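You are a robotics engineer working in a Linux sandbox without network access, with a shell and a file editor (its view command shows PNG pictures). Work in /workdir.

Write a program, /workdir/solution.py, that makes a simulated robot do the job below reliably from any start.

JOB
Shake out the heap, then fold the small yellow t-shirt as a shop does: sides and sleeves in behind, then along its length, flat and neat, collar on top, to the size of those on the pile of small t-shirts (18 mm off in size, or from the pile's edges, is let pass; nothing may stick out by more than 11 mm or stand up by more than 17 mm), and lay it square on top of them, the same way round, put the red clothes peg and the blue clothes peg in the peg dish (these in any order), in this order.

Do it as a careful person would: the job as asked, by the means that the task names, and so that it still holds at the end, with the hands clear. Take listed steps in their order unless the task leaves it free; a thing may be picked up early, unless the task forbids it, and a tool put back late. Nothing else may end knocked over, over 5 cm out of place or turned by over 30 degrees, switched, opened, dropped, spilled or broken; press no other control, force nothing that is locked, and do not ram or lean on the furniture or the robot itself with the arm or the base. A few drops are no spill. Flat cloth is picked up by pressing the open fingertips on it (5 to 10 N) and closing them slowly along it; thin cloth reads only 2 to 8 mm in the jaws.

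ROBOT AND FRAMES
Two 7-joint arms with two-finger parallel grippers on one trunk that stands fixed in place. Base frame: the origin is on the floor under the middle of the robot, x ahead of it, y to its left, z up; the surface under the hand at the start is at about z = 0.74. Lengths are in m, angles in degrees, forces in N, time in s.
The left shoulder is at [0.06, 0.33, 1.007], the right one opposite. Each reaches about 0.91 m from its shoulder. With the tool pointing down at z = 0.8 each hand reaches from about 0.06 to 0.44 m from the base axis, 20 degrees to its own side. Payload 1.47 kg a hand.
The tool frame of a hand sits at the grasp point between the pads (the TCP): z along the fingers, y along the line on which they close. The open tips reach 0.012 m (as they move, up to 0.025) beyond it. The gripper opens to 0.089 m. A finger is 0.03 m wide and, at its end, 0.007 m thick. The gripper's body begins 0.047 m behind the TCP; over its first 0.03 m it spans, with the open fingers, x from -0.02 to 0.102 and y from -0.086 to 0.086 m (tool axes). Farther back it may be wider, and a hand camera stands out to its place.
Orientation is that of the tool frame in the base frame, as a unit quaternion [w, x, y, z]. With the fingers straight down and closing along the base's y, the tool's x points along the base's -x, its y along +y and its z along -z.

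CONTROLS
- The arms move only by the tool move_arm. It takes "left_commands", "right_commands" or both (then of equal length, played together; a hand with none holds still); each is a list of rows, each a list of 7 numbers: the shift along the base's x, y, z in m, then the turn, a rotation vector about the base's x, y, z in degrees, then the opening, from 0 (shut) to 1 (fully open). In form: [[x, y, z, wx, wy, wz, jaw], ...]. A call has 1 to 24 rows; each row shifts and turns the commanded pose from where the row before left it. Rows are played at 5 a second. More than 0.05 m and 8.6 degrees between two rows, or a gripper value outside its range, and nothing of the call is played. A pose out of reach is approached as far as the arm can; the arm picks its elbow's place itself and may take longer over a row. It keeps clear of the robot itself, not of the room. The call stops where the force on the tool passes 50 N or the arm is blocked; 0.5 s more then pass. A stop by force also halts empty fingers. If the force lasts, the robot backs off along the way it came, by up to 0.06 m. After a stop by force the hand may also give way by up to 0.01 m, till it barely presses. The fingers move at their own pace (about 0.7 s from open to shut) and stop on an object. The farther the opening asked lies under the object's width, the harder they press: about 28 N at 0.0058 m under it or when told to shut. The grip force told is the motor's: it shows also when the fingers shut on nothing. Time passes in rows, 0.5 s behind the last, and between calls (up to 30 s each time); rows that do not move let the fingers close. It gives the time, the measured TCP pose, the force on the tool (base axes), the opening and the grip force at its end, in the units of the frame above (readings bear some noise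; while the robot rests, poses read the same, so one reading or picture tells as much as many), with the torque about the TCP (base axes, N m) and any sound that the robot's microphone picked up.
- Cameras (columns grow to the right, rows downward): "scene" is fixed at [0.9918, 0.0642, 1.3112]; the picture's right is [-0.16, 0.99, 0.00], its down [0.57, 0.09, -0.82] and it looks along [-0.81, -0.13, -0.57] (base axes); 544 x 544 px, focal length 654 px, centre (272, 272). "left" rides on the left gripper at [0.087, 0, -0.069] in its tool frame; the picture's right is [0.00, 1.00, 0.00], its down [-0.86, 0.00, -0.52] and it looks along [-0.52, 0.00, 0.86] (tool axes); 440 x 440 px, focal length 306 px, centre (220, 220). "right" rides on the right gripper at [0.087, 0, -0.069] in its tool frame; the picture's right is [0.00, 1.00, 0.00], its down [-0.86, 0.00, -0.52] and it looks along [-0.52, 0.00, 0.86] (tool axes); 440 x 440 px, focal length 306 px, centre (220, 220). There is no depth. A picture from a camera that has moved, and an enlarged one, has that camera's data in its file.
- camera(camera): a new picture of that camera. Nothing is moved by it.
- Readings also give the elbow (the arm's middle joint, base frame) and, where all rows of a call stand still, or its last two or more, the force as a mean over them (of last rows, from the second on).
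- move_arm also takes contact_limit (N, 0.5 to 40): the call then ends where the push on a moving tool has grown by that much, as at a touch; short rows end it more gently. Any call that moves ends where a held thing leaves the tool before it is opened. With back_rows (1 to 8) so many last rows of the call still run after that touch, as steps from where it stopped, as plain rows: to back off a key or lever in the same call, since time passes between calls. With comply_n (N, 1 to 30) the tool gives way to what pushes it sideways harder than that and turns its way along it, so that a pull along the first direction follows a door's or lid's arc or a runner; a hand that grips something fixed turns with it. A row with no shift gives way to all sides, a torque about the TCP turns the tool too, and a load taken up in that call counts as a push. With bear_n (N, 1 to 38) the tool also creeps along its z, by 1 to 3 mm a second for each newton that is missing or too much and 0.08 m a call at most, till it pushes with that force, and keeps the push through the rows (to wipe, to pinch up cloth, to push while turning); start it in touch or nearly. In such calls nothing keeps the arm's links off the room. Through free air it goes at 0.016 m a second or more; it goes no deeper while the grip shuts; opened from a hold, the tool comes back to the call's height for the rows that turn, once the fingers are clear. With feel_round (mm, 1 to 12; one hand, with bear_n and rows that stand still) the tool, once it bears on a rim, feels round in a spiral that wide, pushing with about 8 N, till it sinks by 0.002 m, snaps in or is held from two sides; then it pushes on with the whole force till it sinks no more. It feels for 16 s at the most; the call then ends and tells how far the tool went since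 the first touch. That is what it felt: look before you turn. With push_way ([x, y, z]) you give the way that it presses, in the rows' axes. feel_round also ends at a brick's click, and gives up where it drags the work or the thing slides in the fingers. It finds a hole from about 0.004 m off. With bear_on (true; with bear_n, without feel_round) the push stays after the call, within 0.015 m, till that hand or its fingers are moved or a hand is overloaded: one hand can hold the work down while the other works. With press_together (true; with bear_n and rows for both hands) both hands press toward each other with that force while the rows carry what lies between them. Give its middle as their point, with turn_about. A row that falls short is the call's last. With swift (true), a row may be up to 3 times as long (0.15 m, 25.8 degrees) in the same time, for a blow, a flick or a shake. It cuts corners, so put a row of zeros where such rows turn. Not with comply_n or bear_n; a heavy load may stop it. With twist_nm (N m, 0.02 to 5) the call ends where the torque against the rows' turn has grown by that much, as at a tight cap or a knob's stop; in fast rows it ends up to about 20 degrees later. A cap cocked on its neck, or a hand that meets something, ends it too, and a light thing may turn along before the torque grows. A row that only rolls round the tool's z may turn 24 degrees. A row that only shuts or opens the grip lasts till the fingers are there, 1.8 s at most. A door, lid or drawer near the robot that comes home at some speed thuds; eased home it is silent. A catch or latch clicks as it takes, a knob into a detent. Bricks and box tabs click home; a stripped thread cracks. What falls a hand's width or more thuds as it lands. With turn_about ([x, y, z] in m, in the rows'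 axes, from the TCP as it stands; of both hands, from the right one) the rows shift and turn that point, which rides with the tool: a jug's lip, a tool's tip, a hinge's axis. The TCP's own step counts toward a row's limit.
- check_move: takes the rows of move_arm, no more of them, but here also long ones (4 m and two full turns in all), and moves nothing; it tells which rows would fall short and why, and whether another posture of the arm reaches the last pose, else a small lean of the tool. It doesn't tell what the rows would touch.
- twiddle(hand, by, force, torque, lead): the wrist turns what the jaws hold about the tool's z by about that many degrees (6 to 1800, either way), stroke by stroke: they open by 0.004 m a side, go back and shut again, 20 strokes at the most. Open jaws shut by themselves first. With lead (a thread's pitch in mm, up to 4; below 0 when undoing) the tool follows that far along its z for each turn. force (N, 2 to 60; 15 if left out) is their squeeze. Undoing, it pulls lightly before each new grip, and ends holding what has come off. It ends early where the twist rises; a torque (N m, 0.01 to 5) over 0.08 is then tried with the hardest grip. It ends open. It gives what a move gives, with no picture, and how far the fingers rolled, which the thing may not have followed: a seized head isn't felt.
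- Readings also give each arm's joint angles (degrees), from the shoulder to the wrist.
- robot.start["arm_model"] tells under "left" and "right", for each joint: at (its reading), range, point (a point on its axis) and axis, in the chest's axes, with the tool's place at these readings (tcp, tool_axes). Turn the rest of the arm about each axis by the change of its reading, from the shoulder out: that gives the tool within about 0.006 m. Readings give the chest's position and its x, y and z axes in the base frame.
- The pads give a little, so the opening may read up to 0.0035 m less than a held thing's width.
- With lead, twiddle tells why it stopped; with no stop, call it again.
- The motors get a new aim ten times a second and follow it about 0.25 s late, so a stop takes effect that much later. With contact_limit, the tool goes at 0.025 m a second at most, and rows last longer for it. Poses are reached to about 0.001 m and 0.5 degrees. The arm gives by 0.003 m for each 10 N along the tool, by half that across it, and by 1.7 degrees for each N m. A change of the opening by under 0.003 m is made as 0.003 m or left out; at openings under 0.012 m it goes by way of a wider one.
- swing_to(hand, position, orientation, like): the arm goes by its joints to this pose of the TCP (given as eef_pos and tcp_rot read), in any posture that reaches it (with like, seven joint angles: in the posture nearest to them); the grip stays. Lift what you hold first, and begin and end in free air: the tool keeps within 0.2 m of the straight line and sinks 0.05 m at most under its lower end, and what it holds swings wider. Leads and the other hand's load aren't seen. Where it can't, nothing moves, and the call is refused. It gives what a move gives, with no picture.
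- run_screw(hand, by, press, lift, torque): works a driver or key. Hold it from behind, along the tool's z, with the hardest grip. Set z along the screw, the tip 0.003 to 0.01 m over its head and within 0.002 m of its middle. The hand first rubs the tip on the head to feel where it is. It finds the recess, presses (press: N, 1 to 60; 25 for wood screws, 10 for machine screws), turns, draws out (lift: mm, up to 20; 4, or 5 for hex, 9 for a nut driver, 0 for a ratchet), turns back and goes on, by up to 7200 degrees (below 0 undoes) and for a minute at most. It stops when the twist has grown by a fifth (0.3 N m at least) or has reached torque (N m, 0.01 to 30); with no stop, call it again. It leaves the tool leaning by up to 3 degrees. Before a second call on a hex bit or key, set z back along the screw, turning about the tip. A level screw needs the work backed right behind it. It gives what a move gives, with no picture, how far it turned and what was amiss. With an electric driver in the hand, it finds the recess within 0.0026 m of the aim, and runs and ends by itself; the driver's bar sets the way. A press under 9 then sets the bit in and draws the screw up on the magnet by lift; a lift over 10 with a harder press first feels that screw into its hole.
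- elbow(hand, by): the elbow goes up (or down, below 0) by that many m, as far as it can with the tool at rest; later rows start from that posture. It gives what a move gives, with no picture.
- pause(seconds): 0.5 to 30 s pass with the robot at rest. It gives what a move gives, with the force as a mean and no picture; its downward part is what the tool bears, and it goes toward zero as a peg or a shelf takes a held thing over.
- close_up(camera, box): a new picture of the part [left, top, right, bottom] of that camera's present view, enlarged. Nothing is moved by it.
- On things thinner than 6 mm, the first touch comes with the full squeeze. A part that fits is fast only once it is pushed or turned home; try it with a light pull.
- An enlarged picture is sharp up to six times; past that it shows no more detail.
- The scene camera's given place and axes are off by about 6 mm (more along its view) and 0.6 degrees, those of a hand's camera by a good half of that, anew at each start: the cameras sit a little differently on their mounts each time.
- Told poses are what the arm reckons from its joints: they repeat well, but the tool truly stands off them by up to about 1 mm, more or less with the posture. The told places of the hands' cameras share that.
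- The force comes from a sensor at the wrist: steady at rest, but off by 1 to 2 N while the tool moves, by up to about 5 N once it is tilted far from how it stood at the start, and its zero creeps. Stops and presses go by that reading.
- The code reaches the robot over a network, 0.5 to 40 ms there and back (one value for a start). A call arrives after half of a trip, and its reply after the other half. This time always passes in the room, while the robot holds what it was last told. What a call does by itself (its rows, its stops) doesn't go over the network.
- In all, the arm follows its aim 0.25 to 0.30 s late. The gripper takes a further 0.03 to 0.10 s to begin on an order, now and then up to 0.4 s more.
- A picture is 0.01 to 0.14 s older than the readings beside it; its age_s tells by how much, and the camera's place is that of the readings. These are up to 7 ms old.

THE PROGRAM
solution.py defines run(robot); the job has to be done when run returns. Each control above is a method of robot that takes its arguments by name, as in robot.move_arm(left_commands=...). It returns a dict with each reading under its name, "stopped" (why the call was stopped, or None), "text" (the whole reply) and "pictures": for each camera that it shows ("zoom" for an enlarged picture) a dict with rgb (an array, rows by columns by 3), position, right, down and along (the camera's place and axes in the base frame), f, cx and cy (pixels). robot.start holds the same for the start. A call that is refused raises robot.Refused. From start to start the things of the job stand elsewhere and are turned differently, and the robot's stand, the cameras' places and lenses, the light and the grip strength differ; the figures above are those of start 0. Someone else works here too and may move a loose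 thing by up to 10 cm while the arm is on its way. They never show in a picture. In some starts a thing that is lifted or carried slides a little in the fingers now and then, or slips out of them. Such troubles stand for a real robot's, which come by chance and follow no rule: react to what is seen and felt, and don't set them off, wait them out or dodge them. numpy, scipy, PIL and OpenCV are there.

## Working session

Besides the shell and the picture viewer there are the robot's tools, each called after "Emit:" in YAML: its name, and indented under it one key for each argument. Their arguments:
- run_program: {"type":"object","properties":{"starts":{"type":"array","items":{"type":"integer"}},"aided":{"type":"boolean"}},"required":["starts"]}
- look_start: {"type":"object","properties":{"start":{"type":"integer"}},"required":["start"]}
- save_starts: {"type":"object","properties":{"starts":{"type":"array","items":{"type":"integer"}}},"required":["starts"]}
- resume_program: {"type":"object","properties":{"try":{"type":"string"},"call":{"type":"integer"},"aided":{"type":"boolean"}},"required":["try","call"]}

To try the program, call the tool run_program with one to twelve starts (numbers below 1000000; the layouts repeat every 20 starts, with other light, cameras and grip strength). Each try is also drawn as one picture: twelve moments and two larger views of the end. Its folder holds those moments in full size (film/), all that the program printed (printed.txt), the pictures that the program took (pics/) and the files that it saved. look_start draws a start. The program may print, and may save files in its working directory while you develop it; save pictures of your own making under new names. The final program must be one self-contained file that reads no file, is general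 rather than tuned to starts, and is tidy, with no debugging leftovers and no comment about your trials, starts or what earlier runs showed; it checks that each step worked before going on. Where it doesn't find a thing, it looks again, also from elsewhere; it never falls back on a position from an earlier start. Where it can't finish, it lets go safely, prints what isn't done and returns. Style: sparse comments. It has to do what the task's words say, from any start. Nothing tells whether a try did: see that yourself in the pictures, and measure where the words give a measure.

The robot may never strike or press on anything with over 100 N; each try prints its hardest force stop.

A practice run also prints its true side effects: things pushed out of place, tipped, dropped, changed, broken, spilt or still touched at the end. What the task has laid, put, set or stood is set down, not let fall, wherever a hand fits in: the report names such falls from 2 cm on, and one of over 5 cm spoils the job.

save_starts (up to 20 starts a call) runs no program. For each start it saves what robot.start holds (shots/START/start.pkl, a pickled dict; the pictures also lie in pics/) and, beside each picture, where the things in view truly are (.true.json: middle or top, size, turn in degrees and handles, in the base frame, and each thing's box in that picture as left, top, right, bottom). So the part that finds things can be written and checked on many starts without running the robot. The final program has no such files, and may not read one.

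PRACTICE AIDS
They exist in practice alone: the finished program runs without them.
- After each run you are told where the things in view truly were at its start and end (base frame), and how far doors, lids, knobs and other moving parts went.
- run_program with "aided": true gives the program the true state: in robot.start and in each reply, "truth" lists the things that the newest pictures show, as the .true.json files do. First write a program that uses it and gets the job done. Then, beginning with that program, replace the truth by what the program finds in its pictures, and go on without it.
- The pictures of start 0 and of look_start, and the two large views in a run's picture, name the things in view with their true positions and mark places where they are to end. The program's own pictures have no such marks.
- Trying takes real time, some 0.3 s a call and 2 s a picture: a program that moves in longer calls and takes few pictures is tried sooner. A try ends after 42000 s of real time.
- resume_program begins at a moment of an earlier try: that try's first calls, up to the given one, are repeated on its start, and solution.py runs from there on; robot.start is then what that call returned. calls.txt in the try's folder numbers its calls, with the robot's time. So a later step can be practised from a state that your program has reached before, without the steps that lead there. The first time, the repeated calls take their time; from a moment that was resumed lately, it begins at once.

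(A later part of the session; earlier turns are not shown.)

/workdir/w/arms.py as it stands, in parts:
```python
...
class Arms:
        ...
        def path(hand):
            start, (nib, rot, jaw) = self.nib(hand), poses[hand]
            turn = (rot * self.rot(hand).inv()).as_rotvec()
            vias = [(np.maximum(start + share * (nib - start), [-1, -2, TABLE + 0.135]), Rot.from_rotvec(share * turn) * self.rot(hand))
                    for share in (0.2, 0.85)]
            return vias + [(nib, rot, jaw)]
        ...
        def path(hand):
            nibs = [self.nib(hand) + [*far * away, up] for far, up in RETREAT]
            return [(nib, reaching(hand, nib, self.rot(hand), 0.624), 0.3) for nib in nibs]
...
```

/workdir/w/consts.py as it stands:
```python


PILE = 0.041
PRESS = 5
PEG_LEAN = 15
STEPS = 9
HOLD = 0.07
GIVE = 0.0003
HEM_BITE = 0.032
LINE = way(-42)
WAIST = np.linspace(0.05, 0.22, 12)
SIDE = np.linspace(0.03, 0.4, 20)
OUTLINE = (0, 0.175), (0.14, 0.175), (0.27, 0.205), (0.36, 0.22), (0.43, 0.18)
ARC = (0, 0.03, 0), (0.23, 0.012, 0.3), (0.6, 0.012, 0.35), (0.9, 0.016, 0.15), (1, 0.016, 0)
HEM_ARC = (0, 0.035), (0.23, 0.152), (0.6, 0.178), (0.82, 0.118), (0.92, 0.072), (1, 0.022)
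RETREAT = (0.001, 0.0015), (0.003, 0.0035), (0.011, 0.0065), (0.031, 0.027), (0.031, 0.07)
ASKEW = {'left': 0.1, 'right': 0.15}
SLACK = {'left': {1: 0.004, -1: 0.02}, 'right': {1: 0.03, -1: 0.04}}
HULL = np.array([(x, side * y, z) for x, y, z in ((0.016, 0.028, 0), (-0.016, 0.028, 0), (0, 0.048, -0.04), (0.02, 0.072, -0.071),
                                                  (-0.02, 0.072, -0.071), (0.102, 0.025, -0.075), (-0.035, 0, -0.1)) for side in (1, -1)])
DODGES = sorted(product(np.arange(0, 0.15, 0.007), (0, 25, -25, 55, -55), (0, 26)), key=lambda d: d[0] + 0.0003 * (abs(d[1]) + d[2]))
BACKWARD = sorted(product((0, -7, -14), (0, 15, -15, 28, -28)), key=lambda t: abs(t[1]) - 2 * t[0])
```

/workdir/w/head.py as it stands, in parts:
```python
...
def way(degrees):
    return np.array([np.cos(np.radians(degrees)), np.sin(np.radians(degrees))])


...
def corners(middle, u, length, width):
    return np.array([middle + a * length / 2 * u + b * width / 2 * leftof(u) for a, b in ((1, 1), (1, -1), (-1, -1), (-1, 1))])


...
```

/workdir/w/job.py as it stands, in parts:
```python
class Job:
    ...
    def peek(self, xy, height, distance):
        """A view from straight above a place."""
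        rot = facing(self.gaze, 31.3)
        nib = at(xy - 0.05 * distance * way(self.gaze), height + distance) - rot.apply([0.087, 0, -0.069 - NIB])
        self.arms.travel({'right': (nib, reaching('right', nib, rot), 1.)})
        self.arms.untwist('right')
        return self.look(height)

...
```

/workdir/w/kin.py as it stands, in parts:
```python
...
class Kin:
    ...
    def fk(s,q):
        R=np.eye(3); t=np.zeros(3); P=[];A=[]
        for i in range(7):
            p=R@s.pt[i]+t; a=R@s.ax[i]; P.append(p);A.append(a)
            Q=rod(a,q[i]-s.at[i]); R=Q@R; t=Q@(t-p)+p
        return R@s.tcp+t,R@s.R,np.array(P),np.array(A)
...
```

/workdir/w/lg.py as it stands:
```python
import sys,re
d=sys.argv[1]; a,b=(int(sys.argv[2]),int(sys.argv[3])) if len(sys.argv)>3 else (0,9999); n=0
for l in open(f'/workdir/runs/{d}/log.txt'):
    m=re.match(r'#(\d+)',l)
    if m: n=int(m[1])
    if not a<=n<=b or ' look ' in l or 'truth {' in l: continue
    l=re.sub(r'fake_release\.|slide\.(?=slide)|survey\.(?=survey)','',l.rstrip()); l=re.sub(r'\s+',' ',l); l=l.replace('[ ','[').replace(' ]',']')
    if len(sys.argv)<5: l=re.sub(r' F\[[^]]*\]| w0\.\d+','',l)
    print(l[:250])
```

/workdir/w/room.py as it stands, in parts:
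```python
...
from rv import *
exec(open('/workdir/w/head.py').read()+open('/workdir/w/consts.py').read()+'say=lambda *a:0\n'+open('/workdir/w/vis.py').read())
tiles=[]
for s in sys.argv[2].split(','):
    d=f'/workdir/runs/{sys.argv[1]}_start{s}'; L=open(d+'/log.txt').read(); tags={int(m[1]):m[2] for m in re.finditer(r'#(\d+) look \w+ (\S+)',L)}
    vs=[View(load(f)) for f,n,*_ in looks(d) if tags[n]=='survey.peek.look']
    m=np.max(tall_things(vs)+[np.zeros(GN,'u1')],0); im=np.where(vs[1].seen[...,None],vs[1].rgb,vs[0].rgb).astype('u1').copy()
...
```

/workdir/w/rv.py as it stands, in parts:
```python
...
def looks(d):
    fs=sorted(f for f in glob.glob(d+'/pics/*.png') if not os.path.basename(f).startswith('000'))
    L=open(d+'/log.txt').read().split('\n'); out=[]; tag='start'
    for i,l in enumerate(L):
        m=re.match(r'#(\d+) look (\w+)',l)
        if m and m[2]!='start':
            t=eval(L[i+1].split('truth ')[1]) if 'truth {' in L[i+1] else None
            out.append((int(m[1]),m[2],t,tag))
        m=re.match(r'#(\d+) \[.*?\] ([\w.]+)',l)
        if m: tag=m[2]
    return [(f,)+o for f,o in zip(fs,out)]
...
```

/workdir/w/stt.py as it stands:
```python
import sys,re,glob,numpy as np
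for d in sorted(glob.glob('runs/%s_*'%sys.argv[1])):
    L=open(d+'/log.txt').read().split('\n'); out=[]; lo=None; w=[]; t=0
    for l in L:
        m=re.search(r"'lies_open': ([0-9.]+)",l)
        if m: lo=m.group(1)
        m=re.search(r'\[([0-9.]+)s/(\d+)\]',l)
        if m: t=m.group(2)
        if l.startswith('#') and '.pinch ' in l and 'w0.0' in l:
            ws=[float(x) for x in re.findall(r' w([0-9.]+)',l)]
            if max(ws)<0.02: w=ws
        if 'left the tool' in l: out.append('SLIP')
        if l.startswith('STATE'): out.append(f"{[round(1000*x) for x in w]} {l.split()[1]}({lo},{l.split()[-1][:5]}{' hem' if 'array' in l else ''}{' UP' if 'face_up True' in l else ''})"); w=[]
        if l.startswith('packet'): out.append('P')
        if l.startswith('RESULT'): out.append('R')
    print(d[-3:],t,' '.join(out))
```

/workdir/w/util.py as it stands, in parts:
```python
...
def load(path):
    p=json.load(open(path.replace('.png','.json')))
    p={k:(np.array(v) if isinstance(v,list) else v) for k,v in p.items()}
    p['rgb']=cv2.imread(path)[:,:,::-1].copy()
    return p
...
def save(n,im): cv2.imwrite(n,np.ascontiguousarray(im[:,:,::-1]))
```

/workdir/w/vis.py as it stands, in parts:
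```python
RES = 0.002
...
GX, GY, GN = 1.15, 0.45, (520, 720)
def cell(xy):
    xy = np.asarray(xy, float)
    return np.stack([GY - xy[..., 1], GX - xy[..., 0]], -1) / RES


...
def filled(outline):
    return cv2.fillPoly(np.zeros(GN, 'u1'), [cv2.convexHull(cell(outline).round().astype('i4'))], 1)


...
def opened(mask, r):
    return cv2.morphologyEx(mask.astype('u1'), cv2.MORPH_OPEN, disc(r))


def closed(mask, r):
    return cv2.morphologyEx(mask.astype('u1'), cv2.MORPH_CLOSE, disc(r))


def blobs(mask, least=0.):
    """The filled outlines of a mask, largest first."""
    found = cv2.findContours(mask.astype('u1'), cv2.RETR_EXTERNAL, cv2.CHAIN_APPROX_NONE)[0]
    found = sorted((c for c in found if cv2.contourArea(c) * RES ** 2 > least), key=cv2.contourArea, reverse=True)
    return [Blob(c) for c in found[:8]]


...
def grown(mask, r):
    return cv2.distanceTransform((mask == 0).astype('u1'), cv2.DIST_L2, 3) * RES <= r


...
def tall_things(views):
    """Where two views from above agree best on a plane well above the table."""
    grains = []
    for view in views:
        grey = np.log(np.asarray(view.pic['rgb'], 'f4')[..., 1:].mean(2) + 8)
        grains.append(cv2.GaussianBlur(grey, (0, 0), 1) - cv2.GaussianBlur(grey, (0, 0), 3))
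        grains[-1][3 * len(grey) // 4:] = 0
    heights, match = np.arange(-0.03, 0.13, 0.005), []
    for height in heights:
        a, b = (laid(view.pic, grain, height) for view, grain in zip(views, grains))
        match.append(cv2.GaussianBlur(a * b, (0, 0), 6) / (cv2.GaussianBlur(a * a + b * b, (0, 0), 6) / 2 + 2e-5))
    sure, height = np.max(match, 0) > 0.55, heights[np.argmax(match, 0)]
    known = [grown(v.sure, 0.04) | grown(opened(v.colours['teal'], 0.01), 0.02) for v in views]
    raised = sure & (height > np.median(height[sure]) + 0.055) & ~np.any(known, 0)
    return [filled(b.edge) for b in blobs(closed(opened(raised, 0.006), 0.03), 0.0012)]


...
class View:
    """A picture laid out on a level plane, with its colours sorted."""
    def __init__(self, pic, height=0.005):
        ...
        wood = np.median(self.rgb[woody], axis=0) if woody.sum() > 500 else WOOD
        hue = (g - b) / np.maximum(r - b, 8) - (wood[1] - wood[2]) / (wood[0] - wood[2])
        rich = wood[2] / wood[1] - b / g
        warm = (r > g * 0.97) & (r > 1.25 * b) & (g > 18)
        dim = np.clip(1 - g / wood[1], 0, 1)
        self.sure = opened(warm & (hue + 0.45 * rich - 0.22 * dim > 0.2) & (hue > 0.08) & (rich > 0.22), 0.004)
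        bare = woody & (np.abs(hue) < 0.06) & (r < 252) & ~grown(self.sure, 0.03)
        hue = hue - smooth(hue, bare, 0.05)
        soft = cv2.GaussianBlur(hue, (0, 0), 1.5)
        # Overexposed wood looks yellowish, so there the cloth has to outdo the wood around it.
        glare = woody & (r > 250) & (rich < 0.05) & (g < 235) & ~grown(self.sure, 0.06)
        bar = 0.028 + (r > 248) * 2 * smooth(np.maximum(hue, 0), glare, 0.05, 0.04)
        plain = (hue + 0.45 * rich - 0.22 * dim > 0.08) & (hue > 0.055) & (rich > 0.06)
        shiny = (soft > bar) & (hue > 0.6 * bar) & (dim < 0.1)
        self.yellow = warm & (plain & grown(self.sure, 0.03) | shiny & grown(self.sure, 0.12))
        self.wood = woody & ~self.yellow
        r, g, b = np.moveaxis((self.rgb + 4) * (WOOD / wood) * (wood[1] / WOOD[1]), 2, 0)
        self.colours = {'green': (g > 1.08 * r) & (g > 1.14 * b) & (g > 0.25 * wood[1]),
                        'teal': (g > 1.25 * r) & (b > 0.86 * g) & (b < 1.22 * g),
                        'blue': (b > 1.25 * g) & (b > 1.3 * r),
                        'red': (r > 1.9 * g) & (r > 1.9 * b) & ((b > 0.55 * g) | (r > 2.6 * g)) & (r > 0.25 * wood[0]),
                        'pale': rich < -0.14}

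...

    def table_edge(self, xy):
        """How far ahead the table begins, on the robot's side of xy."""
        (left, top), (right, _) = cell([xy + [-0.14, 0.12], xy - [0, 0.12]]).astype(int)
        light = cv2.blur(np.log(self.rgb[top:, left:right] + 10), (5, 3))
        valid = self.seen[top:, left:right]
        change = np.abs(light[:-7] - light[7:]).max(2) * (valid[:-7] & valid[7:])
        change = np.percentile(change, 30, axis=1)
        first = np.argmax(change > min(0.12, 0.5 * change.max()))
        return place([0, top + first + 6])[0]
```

View /workdir/w/a.png

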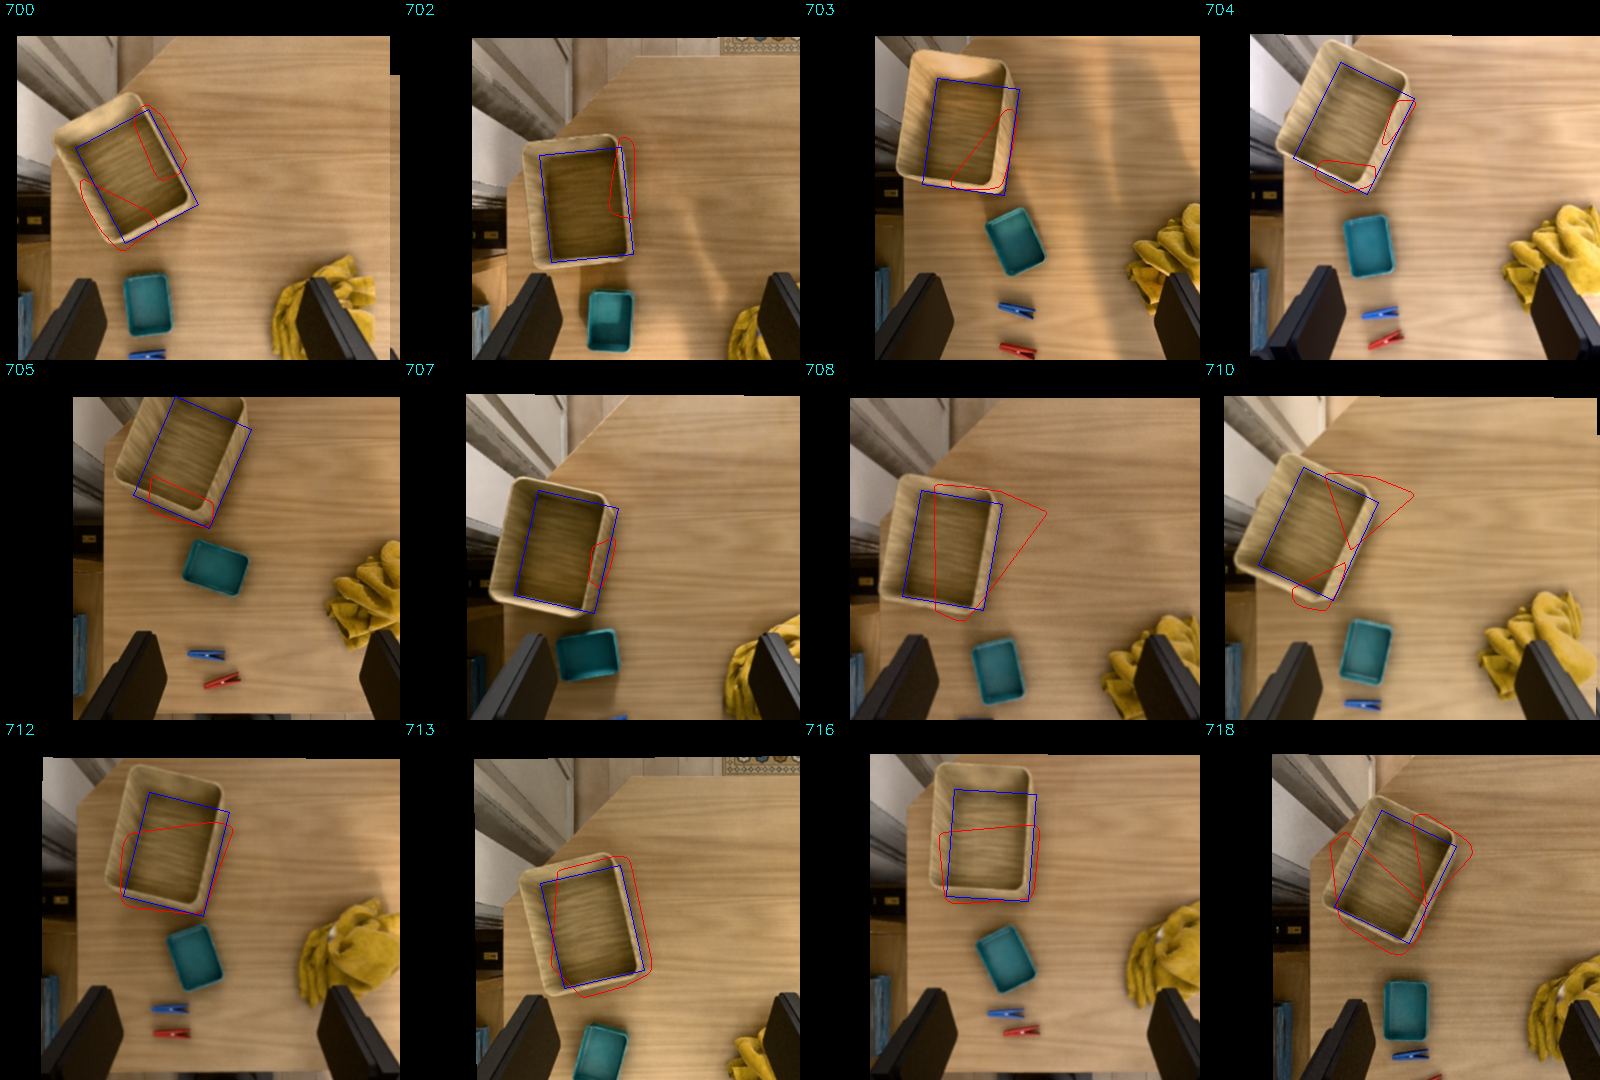

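```bash
cd /workdir; cat > w/room2.py <<'E'
import sys; sys.path.insert(0,'/workdir/w')
from rv import *
src=open('/workdir/w/vis.py').read().replace("        soft = cv2.G","        self.hue, self.rich, self.dim = hue, rich, dim\n        soft = cv2.G")
exec(open('/workdir/w/head.py').read()+open('/workdir/w/consts.py').read()+'say=lambda *a:0\n'+src)
tiles=[]
for s in sys.argv[2].split(','):
    d=f'/workdir/runs/{sys.argv[1]}_start{s}'; L=open(d+'/log.txt').read(); tags={int(m[1]):m[2] for m in re.finditer(r'#(\d+) look \w+ (\S+)',L)}
    v=[View(load(f)) for f,n,*_ in looks(d) if tags[n]=='survey.peek.look'][1]
    r,g,b=np.moveaxis(v.rgb+1,2,0); q=cv2.GaussianBlur(np.log(g/r),(0,0),2); q-=np.median(q[v.wood])
    h=cv2.GaussianBlur(v.hue,(0,0),2)
    im=np.hstack([cv2.applyColorMap(np.clip(128+k*x,0,255).astype('u1'),cv2.COLORMAP_TURBO)[20:320,:260,::-1] for k,x in ((800,h),(1500,q))]).copy()
    cv2.putText(im,s,(4,14),0,0.5,(255,255,255),1); tiles.append(im)
tiles+=[tiles[0]*0]*(-len(tiles)%3)
save('/workdir/w/a.png',np.vstack([np.hstack(tiles[i:i+3]) for i in range(0,len(tiles),3)]))
E
rm -f w/a.png; python3 w/room2.py 025 700,702,703,704,705,707,708,710,712,713,716,718
```

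```text
(no output)
```

View /workdir/w/a.png

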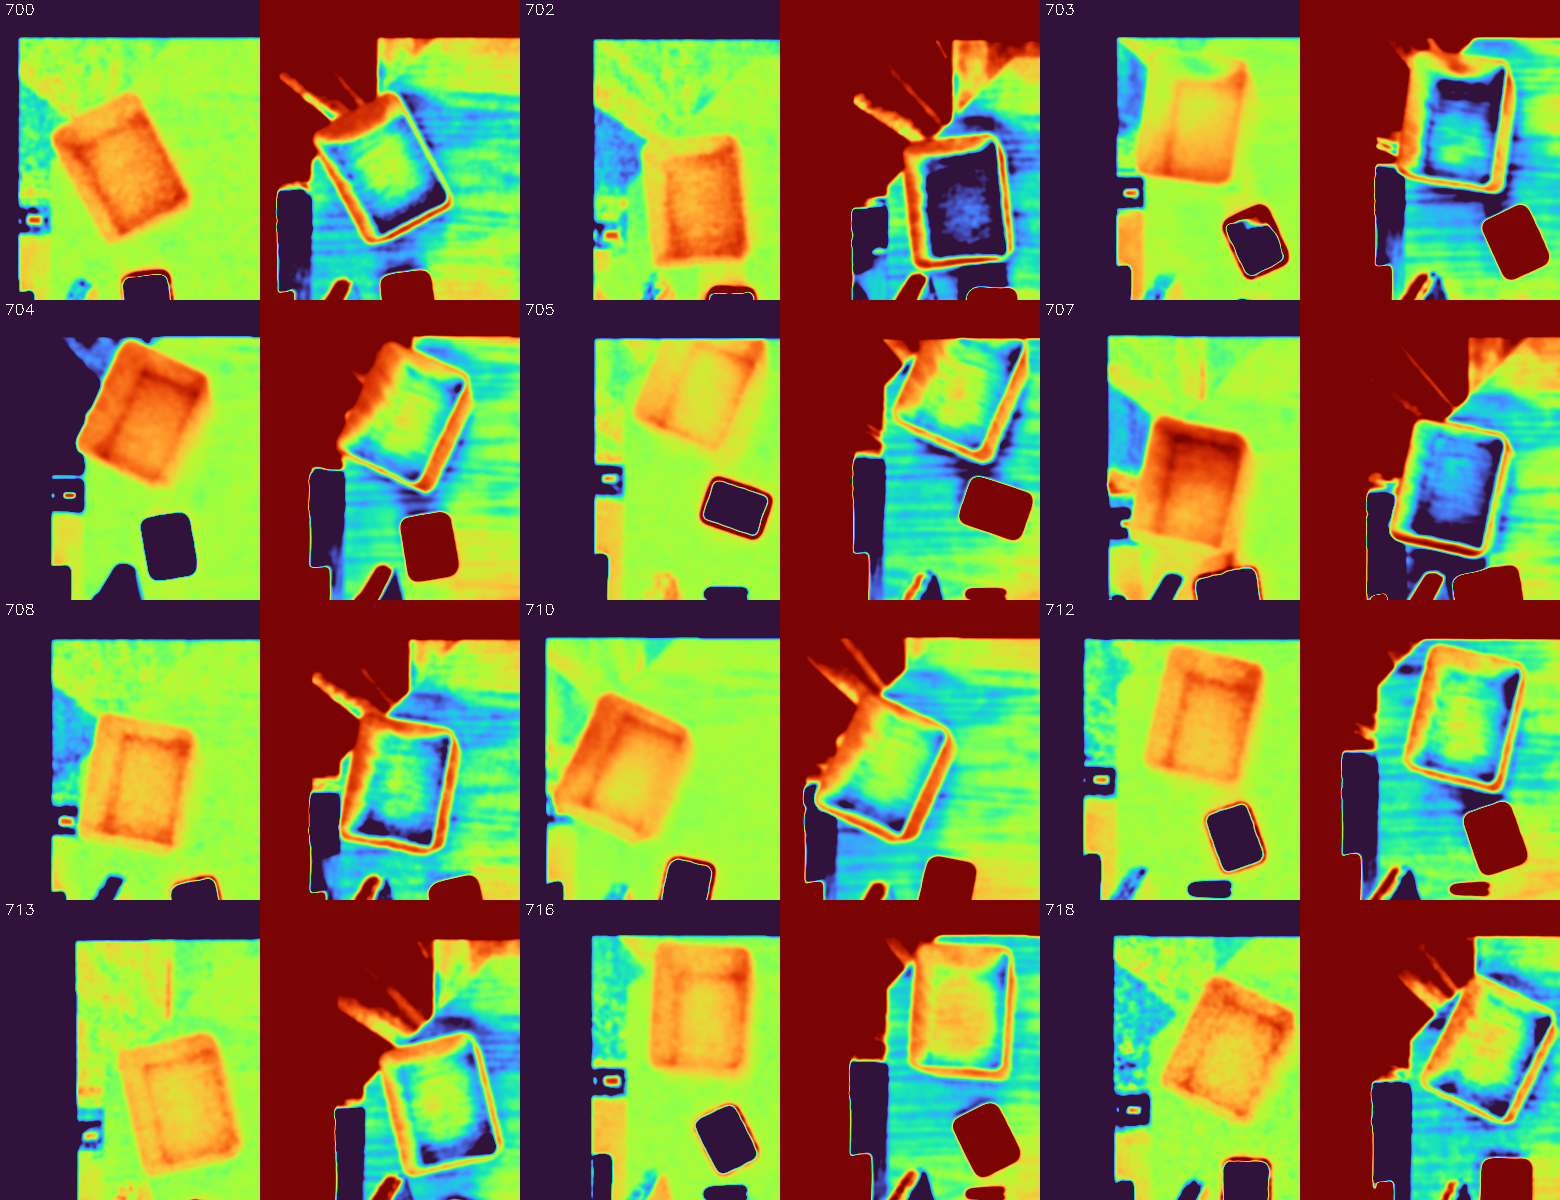

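```bash
cd /workdir; cp w/job.py w/job_v5.py; cp w/vis.py w/vis_v5.py; cp w/arms.py w/arms_v5.py; cp w/head.py w/head_v5.py; cp w/consts.py w/consts_v5.py
python3 - <<'E'
import re
s=open('/workdir/w/vis.py').read()
s=s.replace("""        self.wood = woody & ~self.yellow
""","""        self.straw = warm & (soft > bar - 0.004) & ~grown(self.sure, 0.05)
""")
s=s.replace("""    def table_edge(self""","""    def hampers(self):
        return [filled(b.edge) for b in blobs(opened(closed(self.straw, 0.006), 0.03), 0.015)]

    def table_edge(self""")
open('/workdir/w/vis.py','w').write(s)
E
grep -n "\.wood" w/*.py | grep -v "_v[0-9]" | head
cat > w/room.py <<'E'
import sys; sys.path.insert(0,'/workdir/w')
from rv import *
exec(open('/workdir/w/head.py').read()+open('/workdir/w/consts.py').read()+'say=lambda *a:0\n'+open('/workdir/w/vis.py').read())
tiles=[]
for d in sorted(sum((glob.glob(f'/workdir/runs/{r}_start*') for r in sys.argv[1].split(',')),[])):
    if not os.path.exists(d+'/log.txt'): continue
    L=open(d+'/log.txt').read(); tags={int(m[1]):m[2] for m in re.finditer(r'#(\d+) look \w+ (\S+)',L)}
    vs=[View(load(f)) for f,n,*_ in looks(d) if tags[n]=='survey.peek.look']
    if not vs: continue
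    v=vs[int(sys.argv[2])]; m=np.max(v.hampers()+[np.zeros(GN,'u1')],0); im=v.rgb.astype('u1').copy()
    cv2.drawContours(im,cv2.findContours(m,0,1)[0],-1,(255,0,0),2)
    h=re.search(r'thing small linen hamper \[(.*?), (.*?), .*?\] (\S+)',L)
    if h: cv2.polylines(im,[cell(corners(np.array([float(h[1]),float(h[2])]),way(float(h[3])),0.165,0.215)).astype('i4')],True,(0,0,255),2)
    im=cv2.resize(im[20:420,:500],(250,200),interpolation=cv2.INTER_AREA); cv2.putText(im,d[-3:],(4,14),0,0.5,(0,255,255),1); tiles.append(im)
tiles+=[tiles[0]*0]*(-len(tiles)%8)
save('/workdir/w/a.png',np.vstack([np.hstack(tiles[i:i+8]) for i in range(0,len(tiles),8)]))
E
rm -f w/a.png; python3 w/room.py 021,022,023,024,025 0
```

```text
w/room2.py:9:    r,g,b=np.moveaxis(v.rgb+1,2,0); q=cv2.GaussianBlur(np.log(g/r),(0,0),2); q-=np.median(q[v.wood])
w/vis_old.py:71:        self.wood = warm & ~self.yellow & (np.abs(hue) < 0.1) & (g > 0.4 * wood[1])
```

View /workdir/w/a.png

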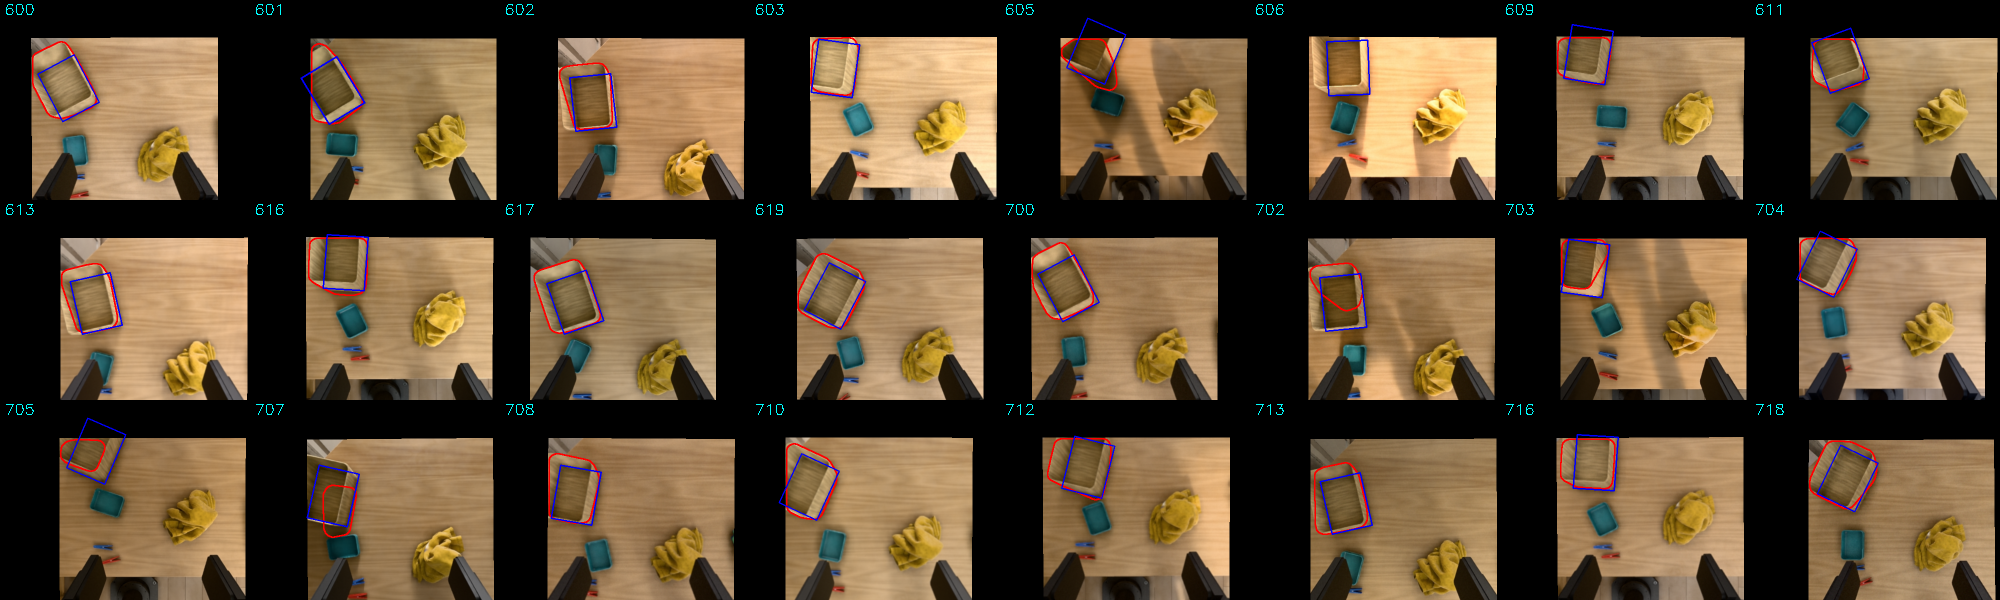

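```bash
cd /workdir; python3 - <<'E'
s=open('/workdir/w/vis.py').read()
s=s.replace("self.straw = warm & (soft > bar - 0.004) & ~grown(self.sure, 0.05)","self.straw = warm & (soft > 0.022)")
s=s.replace("""    def hampers(self):
        return [filled(b.edge) for b in blobs(opened(closed(self.straw, 0.006), 0.03), 0.015)]

""","")
s=s.replace('''    """Where two views from above agree best on a plane well above the table."""''','''    """Where two views from above agree best on a plane well above the table, and the wickerwork that joins on."""''')
s=s.replace("""    return [filled(b.edge) for b in blobs(closed(opened(raised, 0.006), 0.03), 0.0012)]
""","""    raised = closed(opened(raised, 0.006), 0.03)
    straw = opened(closed(np.all([view.straw | ~view.seen for view in views], 0) & views[-1].seen, 0.006), 0.02)
    return [filled(b.edge) for b in blobs(raised | straw, 0.0012) if raised[b.mask > 0].sum() * RES ** 2 > 0.0012]
""")
open('/workdir/w/vis.py','w').write(s)
s=open('/workdir/w/room.py').read()
s=s.replace("np.max(v.hampers()+","np.max(tall_things(vs)+")
open('/workdir/w/room.py','w').write(s)
E
rm -f w/a.png; python3 w/room.py 021,022,023,024,025 1
```

```text
(no output)
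```

View /workdir/w/a.png

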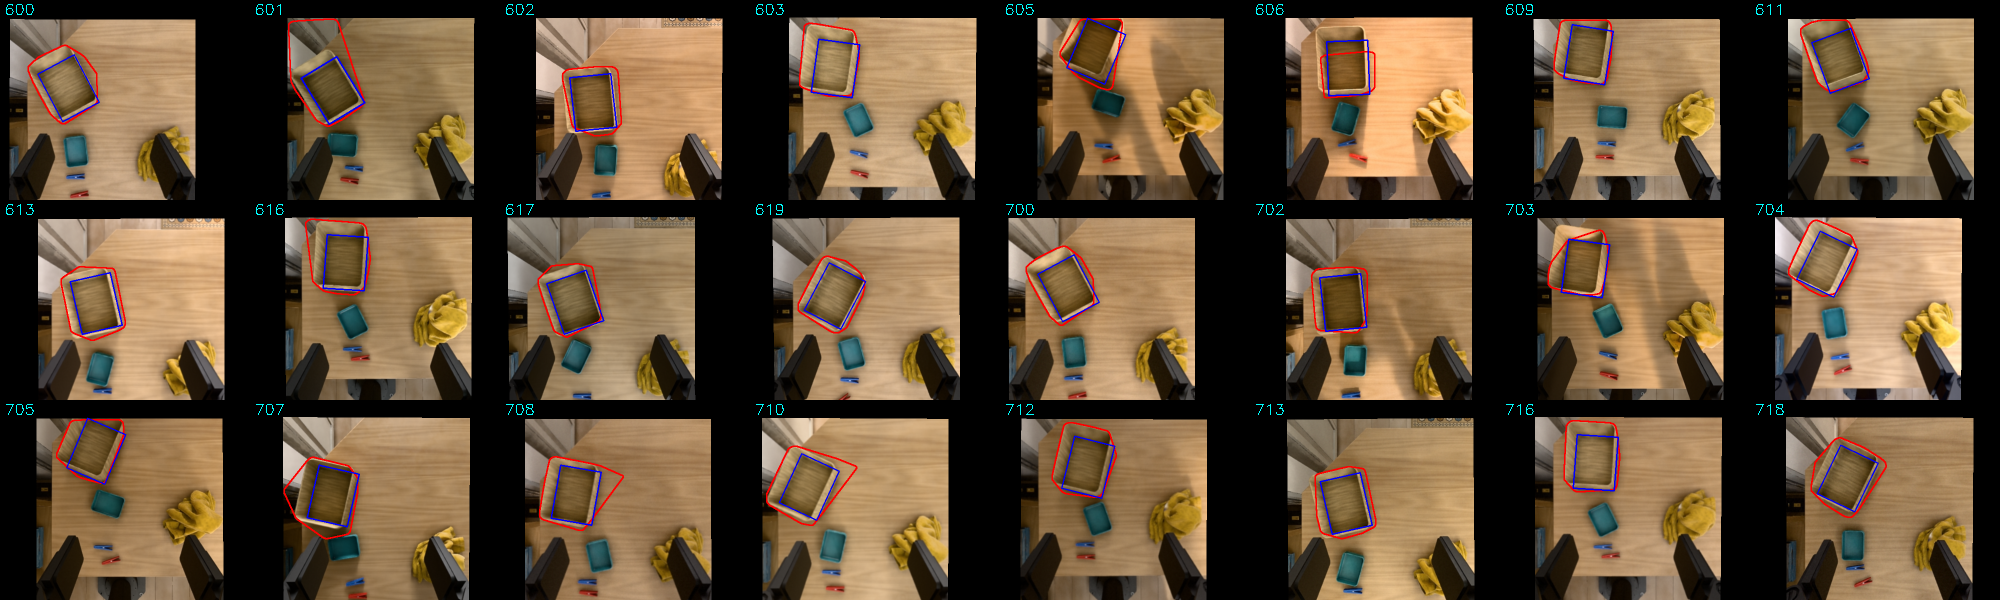

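```bash
cd /workdir; python3 - <<'E'
s=open('/workdir/w/vis.py').read()
s=s.replace("self.straw = warm & (soft > 0.022)","self.straw = warm & (soft > bar - 0.006)")
s=s.replace("""    straw = opened(closed(np.all([view.straw | ~view.seen for view in views], 0) & views[-1].seen, 0.006), 0.02)
""","""    straw = opened(closed(np.all([view.straw for view in views], 0), 0.006), 0.02) & grown(raised, 0.13)
""")
open('/workdir/w/vis.py','w').write(s)
E
rm -f w/a.png; python3 w/room.py 021,022,023,024,025 1; grep -h "^gap" runs/025_start*/log.txt | awk '{print $2,$3,$5,$6,$7,$8,$9,$10}' | column -c 200; python3 w/stt.py 025 | cut -c1-200
```

```text
700 6901 [] heap(0.17,0.031) [5] line(0.39,0.072) [4, 5] spread(0.73,0.137 hem) [4, 4] laid(0.9,0.17 hem) P P P P P R P R P P P P
702 7060 [] heap(0.17,0.032) [6] line(0.4,0.077) [5, 4] spread(0.69,0.133 hem) [4, 4] laid(0.88,0.168 hem) P P P P P R P R P P P
703 8106 [] heap(0.17,0.031) [7] line(0.37,0.069) [5, 3] spread(0.65,0.123) [5, 4] again(0.69,0.131 hem) [4, 4] laid(0.9,0.173 hem) P P P P P P R P R P P P P
704 7773 [] heap(0.17,0.031) [7] line(0.32,0.060) [4, 4] spread(0.7,0.130) [5, 3] again(0.71,0.132 hem) [4, 4] laid(0.91,0.174 hem) P P P P P R P R P P P P
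705 8080 [] heap(0.17,0.031) [6] line(0.38,0.071) [4, 4] spread(0.63,0.117) [2, 4] again(0.67,0.126 hem) [3, 4] laid(0.87,0.166 hem) P P P P P R P R P R P P P P
707 7693 [] heap(0.17,0.031) [6] line(0.4,0.077) [4, 4] spread(0.62,0.116) [4, 4] again(0.75,0.142 hem) [4, 4] laid(0.91,0.174 hem) P P P P P P R P R P P P P
708 6981 [] heap(0.17,0.032) [5] line(0.29,0.054) [4, 2] spread(0.65,0.124 hem) [3, 4] laid(0.93,0.178 hem) P P P P P R P R P R P P P P
710 8169 [] heap(0.17,0.031) [5] line(0.33,0.060) [4, 4] spread(0.62,0.117) [4, 4] again(0.77,0.145 hem) [4, 4] laid(0.89,0.171 hem) P P P P P R P R P R P P P
712 8029 [] heap(0.17,0.032) [5] line(0.34,0.065) [4, 4] spread(0.61,0.116) [4, 4] again(0.71,0.140 hem) [4, 4] laid(0.92,0.175 hem) P P P P P R P R P P P P
713 7792 [] heap(0.17,0.032) [6] line(0.3,0.057) [3, 2] spread(0.65,0.123 hem) [3, 4] laid(0.91,0.176 hem) P P P P P R P R P R P P P P P P
716 8266 [] heap(0.17,0.032) [6] line(0.41,0.077) [4, 3] spread(0.68,0.129) [4, 4] again(0.73,0.142 hem) [3, 4] laid(0.92,0.175 hem) P P P P P P R P R P P P P
718 4992 [] heap(0.17,0.031) [4] line(0.26,0.046) [7, 3] spread(0.53,0.097) [4, 2] again(0.54,0.100) [6] line(0.3,0.054) [4, 4] spread(0.71,0.131 hem)bash: column: command not found
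```

View /workdir/w/a.png

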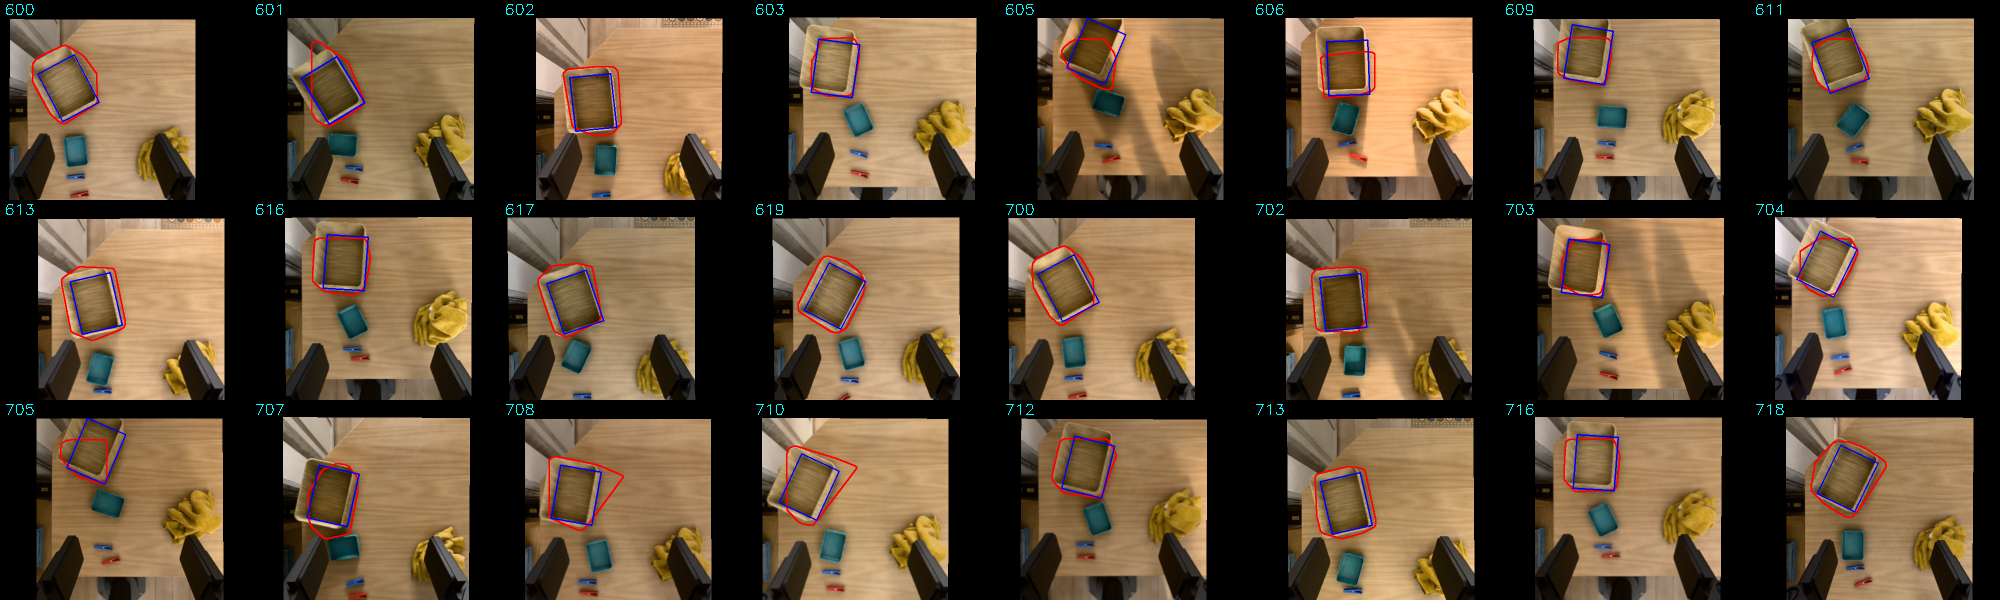

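```bash
cd /workdir; python3 w/lg.py 025_start705 37 42 F | cut -c1-250; grep -h "^gap" runs/025_start*/log.txt | awk '{printf "%s %s %s %s%s%s%s; ", $2,$3,$6,$7,$8,$9,$10}'; cat w/kin.py | head -30
```

```text
#37 [62.9s/1989] dev_shirt.<lambda>.spread.shake l:[0.345 -0.022 1.165] F[-0.2 -0.4 -0.8] w0.0036 J[35 -2 16 86 0 96 -32] r:[0.4 -0.541 1.164] F[0. 0.7 -0.8] w0.0039 J[17 -17 -39 97 -10 96 61]
#38 [64.7s/2063] dev_shirt.<lambda>.spread.both.carry l:[0.347 -0.101 1.115] F[0. -0.3 -0.5] w0.0036 J[39 10 20 82 -3 89 -24] r:[0.401 -0.621 1.114] F[0.2 0.4 -1.2] w0.0039 J[14 -9 -50 99 -7 87 48]
#39 [67.5s/2203] dev_shirt.<lambda>.spread.both.carry l:[0.738 -0.061 0.795] F[-6.5 0. 20.1] w0.0036 J[25 60 7 63 -10 32 -48] r:[0.791 -0.577 0.776] F[-0.2 0.1 0.2] w0.0036 J[-2 66 -30 59 38 42 47]
#40 [69.1s/2280] dev_shirt.<lambda>.spread.both.carry l:[0.739 -0.061 0.796] F[-1.1 0.1 2.4] w0.0036 J[26 60 7 63 -10 31 -48] r:[0.79 -0.576 0.774] F[-0.1 0. 0.1] w0.0036 J[-2 66 -30 60 38 41 47]
 > stopped in row 1 (left hand): the arm was blocked (hand on something outside); the commanded pose is now the measured one
#41 [71.5s/2331] dev_shirt.<lambda>.spread.release l:[0.738 -0.062 0.862] F[0.1 0.2 -0.6] w0.0268 J[25 54 8 63 -10 38 -48] r:[0.789 -0.577 0.842] F[0.1 0.2 0.1] w0.0268 J[-2 60 -32 60 35 47 48]
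#42 [74.0s/2337] dev_shirt.home.park.travel l:[0.56 0.2 1.044] F[-0.1 0.3 -0.6] w0.0884 J[22 7 -8 96 1 77 14] r:[0.483 -0.27 1.26] F[0.1 -0.1 0.2] w0.0889 J[42 -31 -19 107 -23 71 24]
0.522 0.7459 False [0.-0.02]; 0.314 0.9562 False [0.0.]; 0.522 0.6124 False [0.-0.06]; 0.3153 1.3508 True [0.0.]; 0.522 0.2931 False [0.030.]; 0.522 0.7171 False [0.030.04]; 0.356 1.05 False [0.0.]; 0.5056 1.1097 False [0.030.]; 0.522 0.772 False [0.03-0.04]; 0.345 2.0 False [0.0.]; 0.522 0.3769 False [0.-0.08]; 0.4943 0.9788 False [0.-0.08]; 0.3488 2.1549 True [0.0.]; 0.522 0.2879 False [0.-0.02]; 0.522 0.3481 False [0.03-0.02]; 0.3268 1.0 False [0.0.]; 0.4861 0.9552 False [-0.03-0.04]; 0.347 1.7081 True [0.0.]; 0.474 0.9945 False [0.0.]; 0.522 0.2146 False [0.0.]; 0.3516 2.5045 False [0.0.]; 0.522 0.5418 False [0.03-0.08]; 0.5052 1.2118 False [-0.030.04]; 0.3439 2.0 True [0.0.]; 0.5016 2.1094 False [-0.03-0.06]; 0.3351 0.9945 True [0.0.]; 0.522 0.5025 False [-0.03-0.02]; 0.4897 1.0704 False [-0.03-0.04]; 0.3476 1.35 True [0.0.]; 0.3326 1.722 False [0.0.]; 0.3615 1.9314 False [0.0.]; 0.4887 1.3347 False [-0.03-0.04]; import numpy as np, pickle
from scipy.spatial.transform import Rotation as Rot
def rod(a,t):
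    K=np.array([[0,-a[2],a[1]],[a[2],0,-a[0]],[-a[1],a[0],0]])
    return np.eye(3)+np.sin(t)*K+(1-np.cos(t))*K@K
class Kin:
    def __init__(s,m,chest=(0,0,1.007)):
        s.at=np.radians(m['at']); s.rng=np.radians(m['range']); s.pt=np.array(m['point'])+chest
        s.ax=np.array(m['axis']); s.ax/=np.linalg.norm(s.ax,axis=1)[:,None]
        s.tcp=np.array(m['tcp'])+chest; s.R=np.array(m['tool_axes']).T
    def fk(s,q):
        R=np.eye(3); t=np.zeros(3); P=[];A=[]
        for i in range(7):
            p=R@s.pt[i]+t; a=R@s.ax[i]; P.append(p);A.append(a)
            Q=rod(a,q[i]-s.at[i]); R=Q@R; t=Q@(t-p)+p
        return R@s.tcp+t,R@s.R,np.array(P),np.array(A)
    def ik(s,p,R,q,n=60):
        q=q.copy()
        for _ in range(n):
            x,M,P,A=s.fk(q)
            e=np.r_[p-x,0.3*Rot.from_matrix(R@M.T).as_rotvec()]
            if np.linalg.norm(e)<5e-4: break
            J=np.vstack([np.cross(A,x-P).T,0.3*A.T])
            d=J.T@np.linalg.solve(J@J.T+0.002*np.eye(6),e)
            q=np.clip(q+d*min(1,0.3/np.abs(d).max()),s.rng[:,0],s.rng[:,1])
        return q,np.linalg.norm(e)
if __name__=='__main__':
    st=pickle.load(open('/workdir/shots/0/start.pkl','rb'))
    np.set_printoptions(precision=3,suppress=True,linewidth=150)
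    for h in ('left','right'):
```

```bash
cd /workdir; cat > /tmp/k1.py <<'E'
import sys; sys.path.insert(0,'/workdir/w')
from kin import *
np.set_printoptions(precision=3,suppress=True,linewidth=150)
st=pickle.load(open('/workdir/shots/0/start.pkl','rb')); k=Kin(st['arm_model']['left'])
for q in ([25,60,7,63,-10,32,-48],[5,96,74,53,-22,-4,-116],[10,81,51,55,-14,4,-90]):
    x,R,P,A=k.fk(np.radians(q)); print(q,'tcp',x,'\naxes',R.T,'\n',P[3:])
    nib=x+0.024*R[:,2]
    for p in ((0.102,0.025,-0.075),(0.102,-0.025,-0.075),(0,0.072,-0.071),(0,-0.072,-0.071),(-0.035,0,-0.1)): print('   ',p,nib+R@p)
E
python3 /tmp/k1.py; python3 w/lg.py 025_start712 96 100 F | cut -c1-250;  rm -f w/a.png; cp runs/025_start705/film.png w/a.png
```

```text
[25, 60, 7, 63, -10, 32, -48] tcp [ 0.744 -0.053  0.798] 
axes [[ 0.081 -0.963  0.256]
 [-0.923 -0.169 -0.346]
 [ 0.376 -0.208 -0.903]] 
 [[ 0.311  0.206  1.108]
 [ 0.595  0.037  0.989]
 [ 0.595  0.037  0.989]
 [ 0.687 -0.022  0.934]]
    (0.102, 0.025, -0.075) [ 0.71  -0.145  0.862]
    (0.102, -0.025, -0.075) [ 0.756 -0.137  0.879]
    (0, 0.072, -0.071) [ 0.66  -0.056  0.816]
    (0, -0.072, -0.071) [ 0.793 -0.031  0.866]
    (-0.035, 0, -0.1) [ 0.712 -0.004  0.858]
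[5, 96, 74, 53, -22, -4, -116] tcp [ 0.783 -0.148  0.844] 
axes [[-0.571 -0.59   0.571]
 [-0.598 -0.178 -0.782]
 [ 0.563 -0.788 -0.251]] 
 [[ 0.344  0.254  0.962]
 [ 0.584  0.014  0.872]
 [ 0.584  0.014  0.872]
 [ 0.699 -0.03   0.882]]
    (0.102, 0.025, -0.075) [ 0.681 -0.173  0.896]
    (0.102, -0.025, -0.075) [ 0.711 -0.164  0.935]
    (0, 0.072, -0.071) [ 0.714 -0.124  0.8  ]
    (0, -0.072, -0.071) [ 0.8   -0.098  0.912]
    (-0.035, 0, -0.1) [ 0.76  -0.068  0.843]
[10, 81, 51, 55, -14, 4, -90] tcp [ 0.763 -0.168  0.847] 
axes [[-0.42  -0.655  0.627]
 [-0.774 -0.102 -0.625]
 [ 0.474 -0.748 -0.464]] 
 [[ 0.343  0.239  1.02 ]
 [ 0.587  0.009  0.914]
 [ 0.587  0.009  0.914]
 [ 0.692 -0.055  0.917]]
    (0.102, 0.025, -0.075) [ 0.676 -0.199  0.919]
    (0.102, -0.025, -0.075) [ 0.715 -0.194  0.95 ]
    (0, 0.072, -0.071) [ 0.685 -0.14   0.824]
    (0, -0.072, -0.071) [ 0.796 -0.125  0.914]
    (-0.035, 0, -0.1) [ 0.741 -0.088  0.86 ]
#96 [177.7s/5413] dev_shirt.fold_length.hem_over.carry l:[0.345 -0.114 0.797] F[0. -0.5 0.8] w0.0068 J[18 24 37 130 6 15 -52] r:[0.332 -0.264 0.799] F[-0.1 0.2 -0.3] w0.0043 J[16 -16 -5 165 5 32 104]
#97 [181.3s/5559] dev_shirt.fold_length.hem_over.carry l:[0.648 -0.144 0.88] F[-0.7 -0.4 1.2] w0.0068 J[16 54 30 65 -4 46 -64] r:[0.634 -0.296 0.882] F[-0.5 0.1 -0.2] w0.0043 J[11 25 -10 99 10 57 92]
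 back 0.14 collar 0.3149 seen 0.3501 skew {'left': np.float64(-0.0016827150256056998), 'right': np.float64(0.00022060962441828487)}
#99 [183.9s/5690] dev_shirt.fold_length.hem_over.lay_over.carry l:[0.742 -0.149 0.776] F[-1. -1.3 2.3] w0.002 J[11 79 42 59 -7 7 -90] r:[0.736 -0.307 0.786] F[-0.2 0.1 0.6] w0.0043 J[6 53 -9 68 13 59 90]
#100 [186.7s/5788] dev_shirt.fold_length.hem_over.lay_over.release l:[0.781 -0.15 0.837] F[-1.1 -1.5 2.2] w0.0272 J[5 96 74 53 -22 -4 -116] r:[0.774 -0.311 0.855] F[-0.3 0.4 0.2] w0.0265 J[5 53 -9 59 12 63 91]
 > the left forearm leant on something, up to 41 N
```

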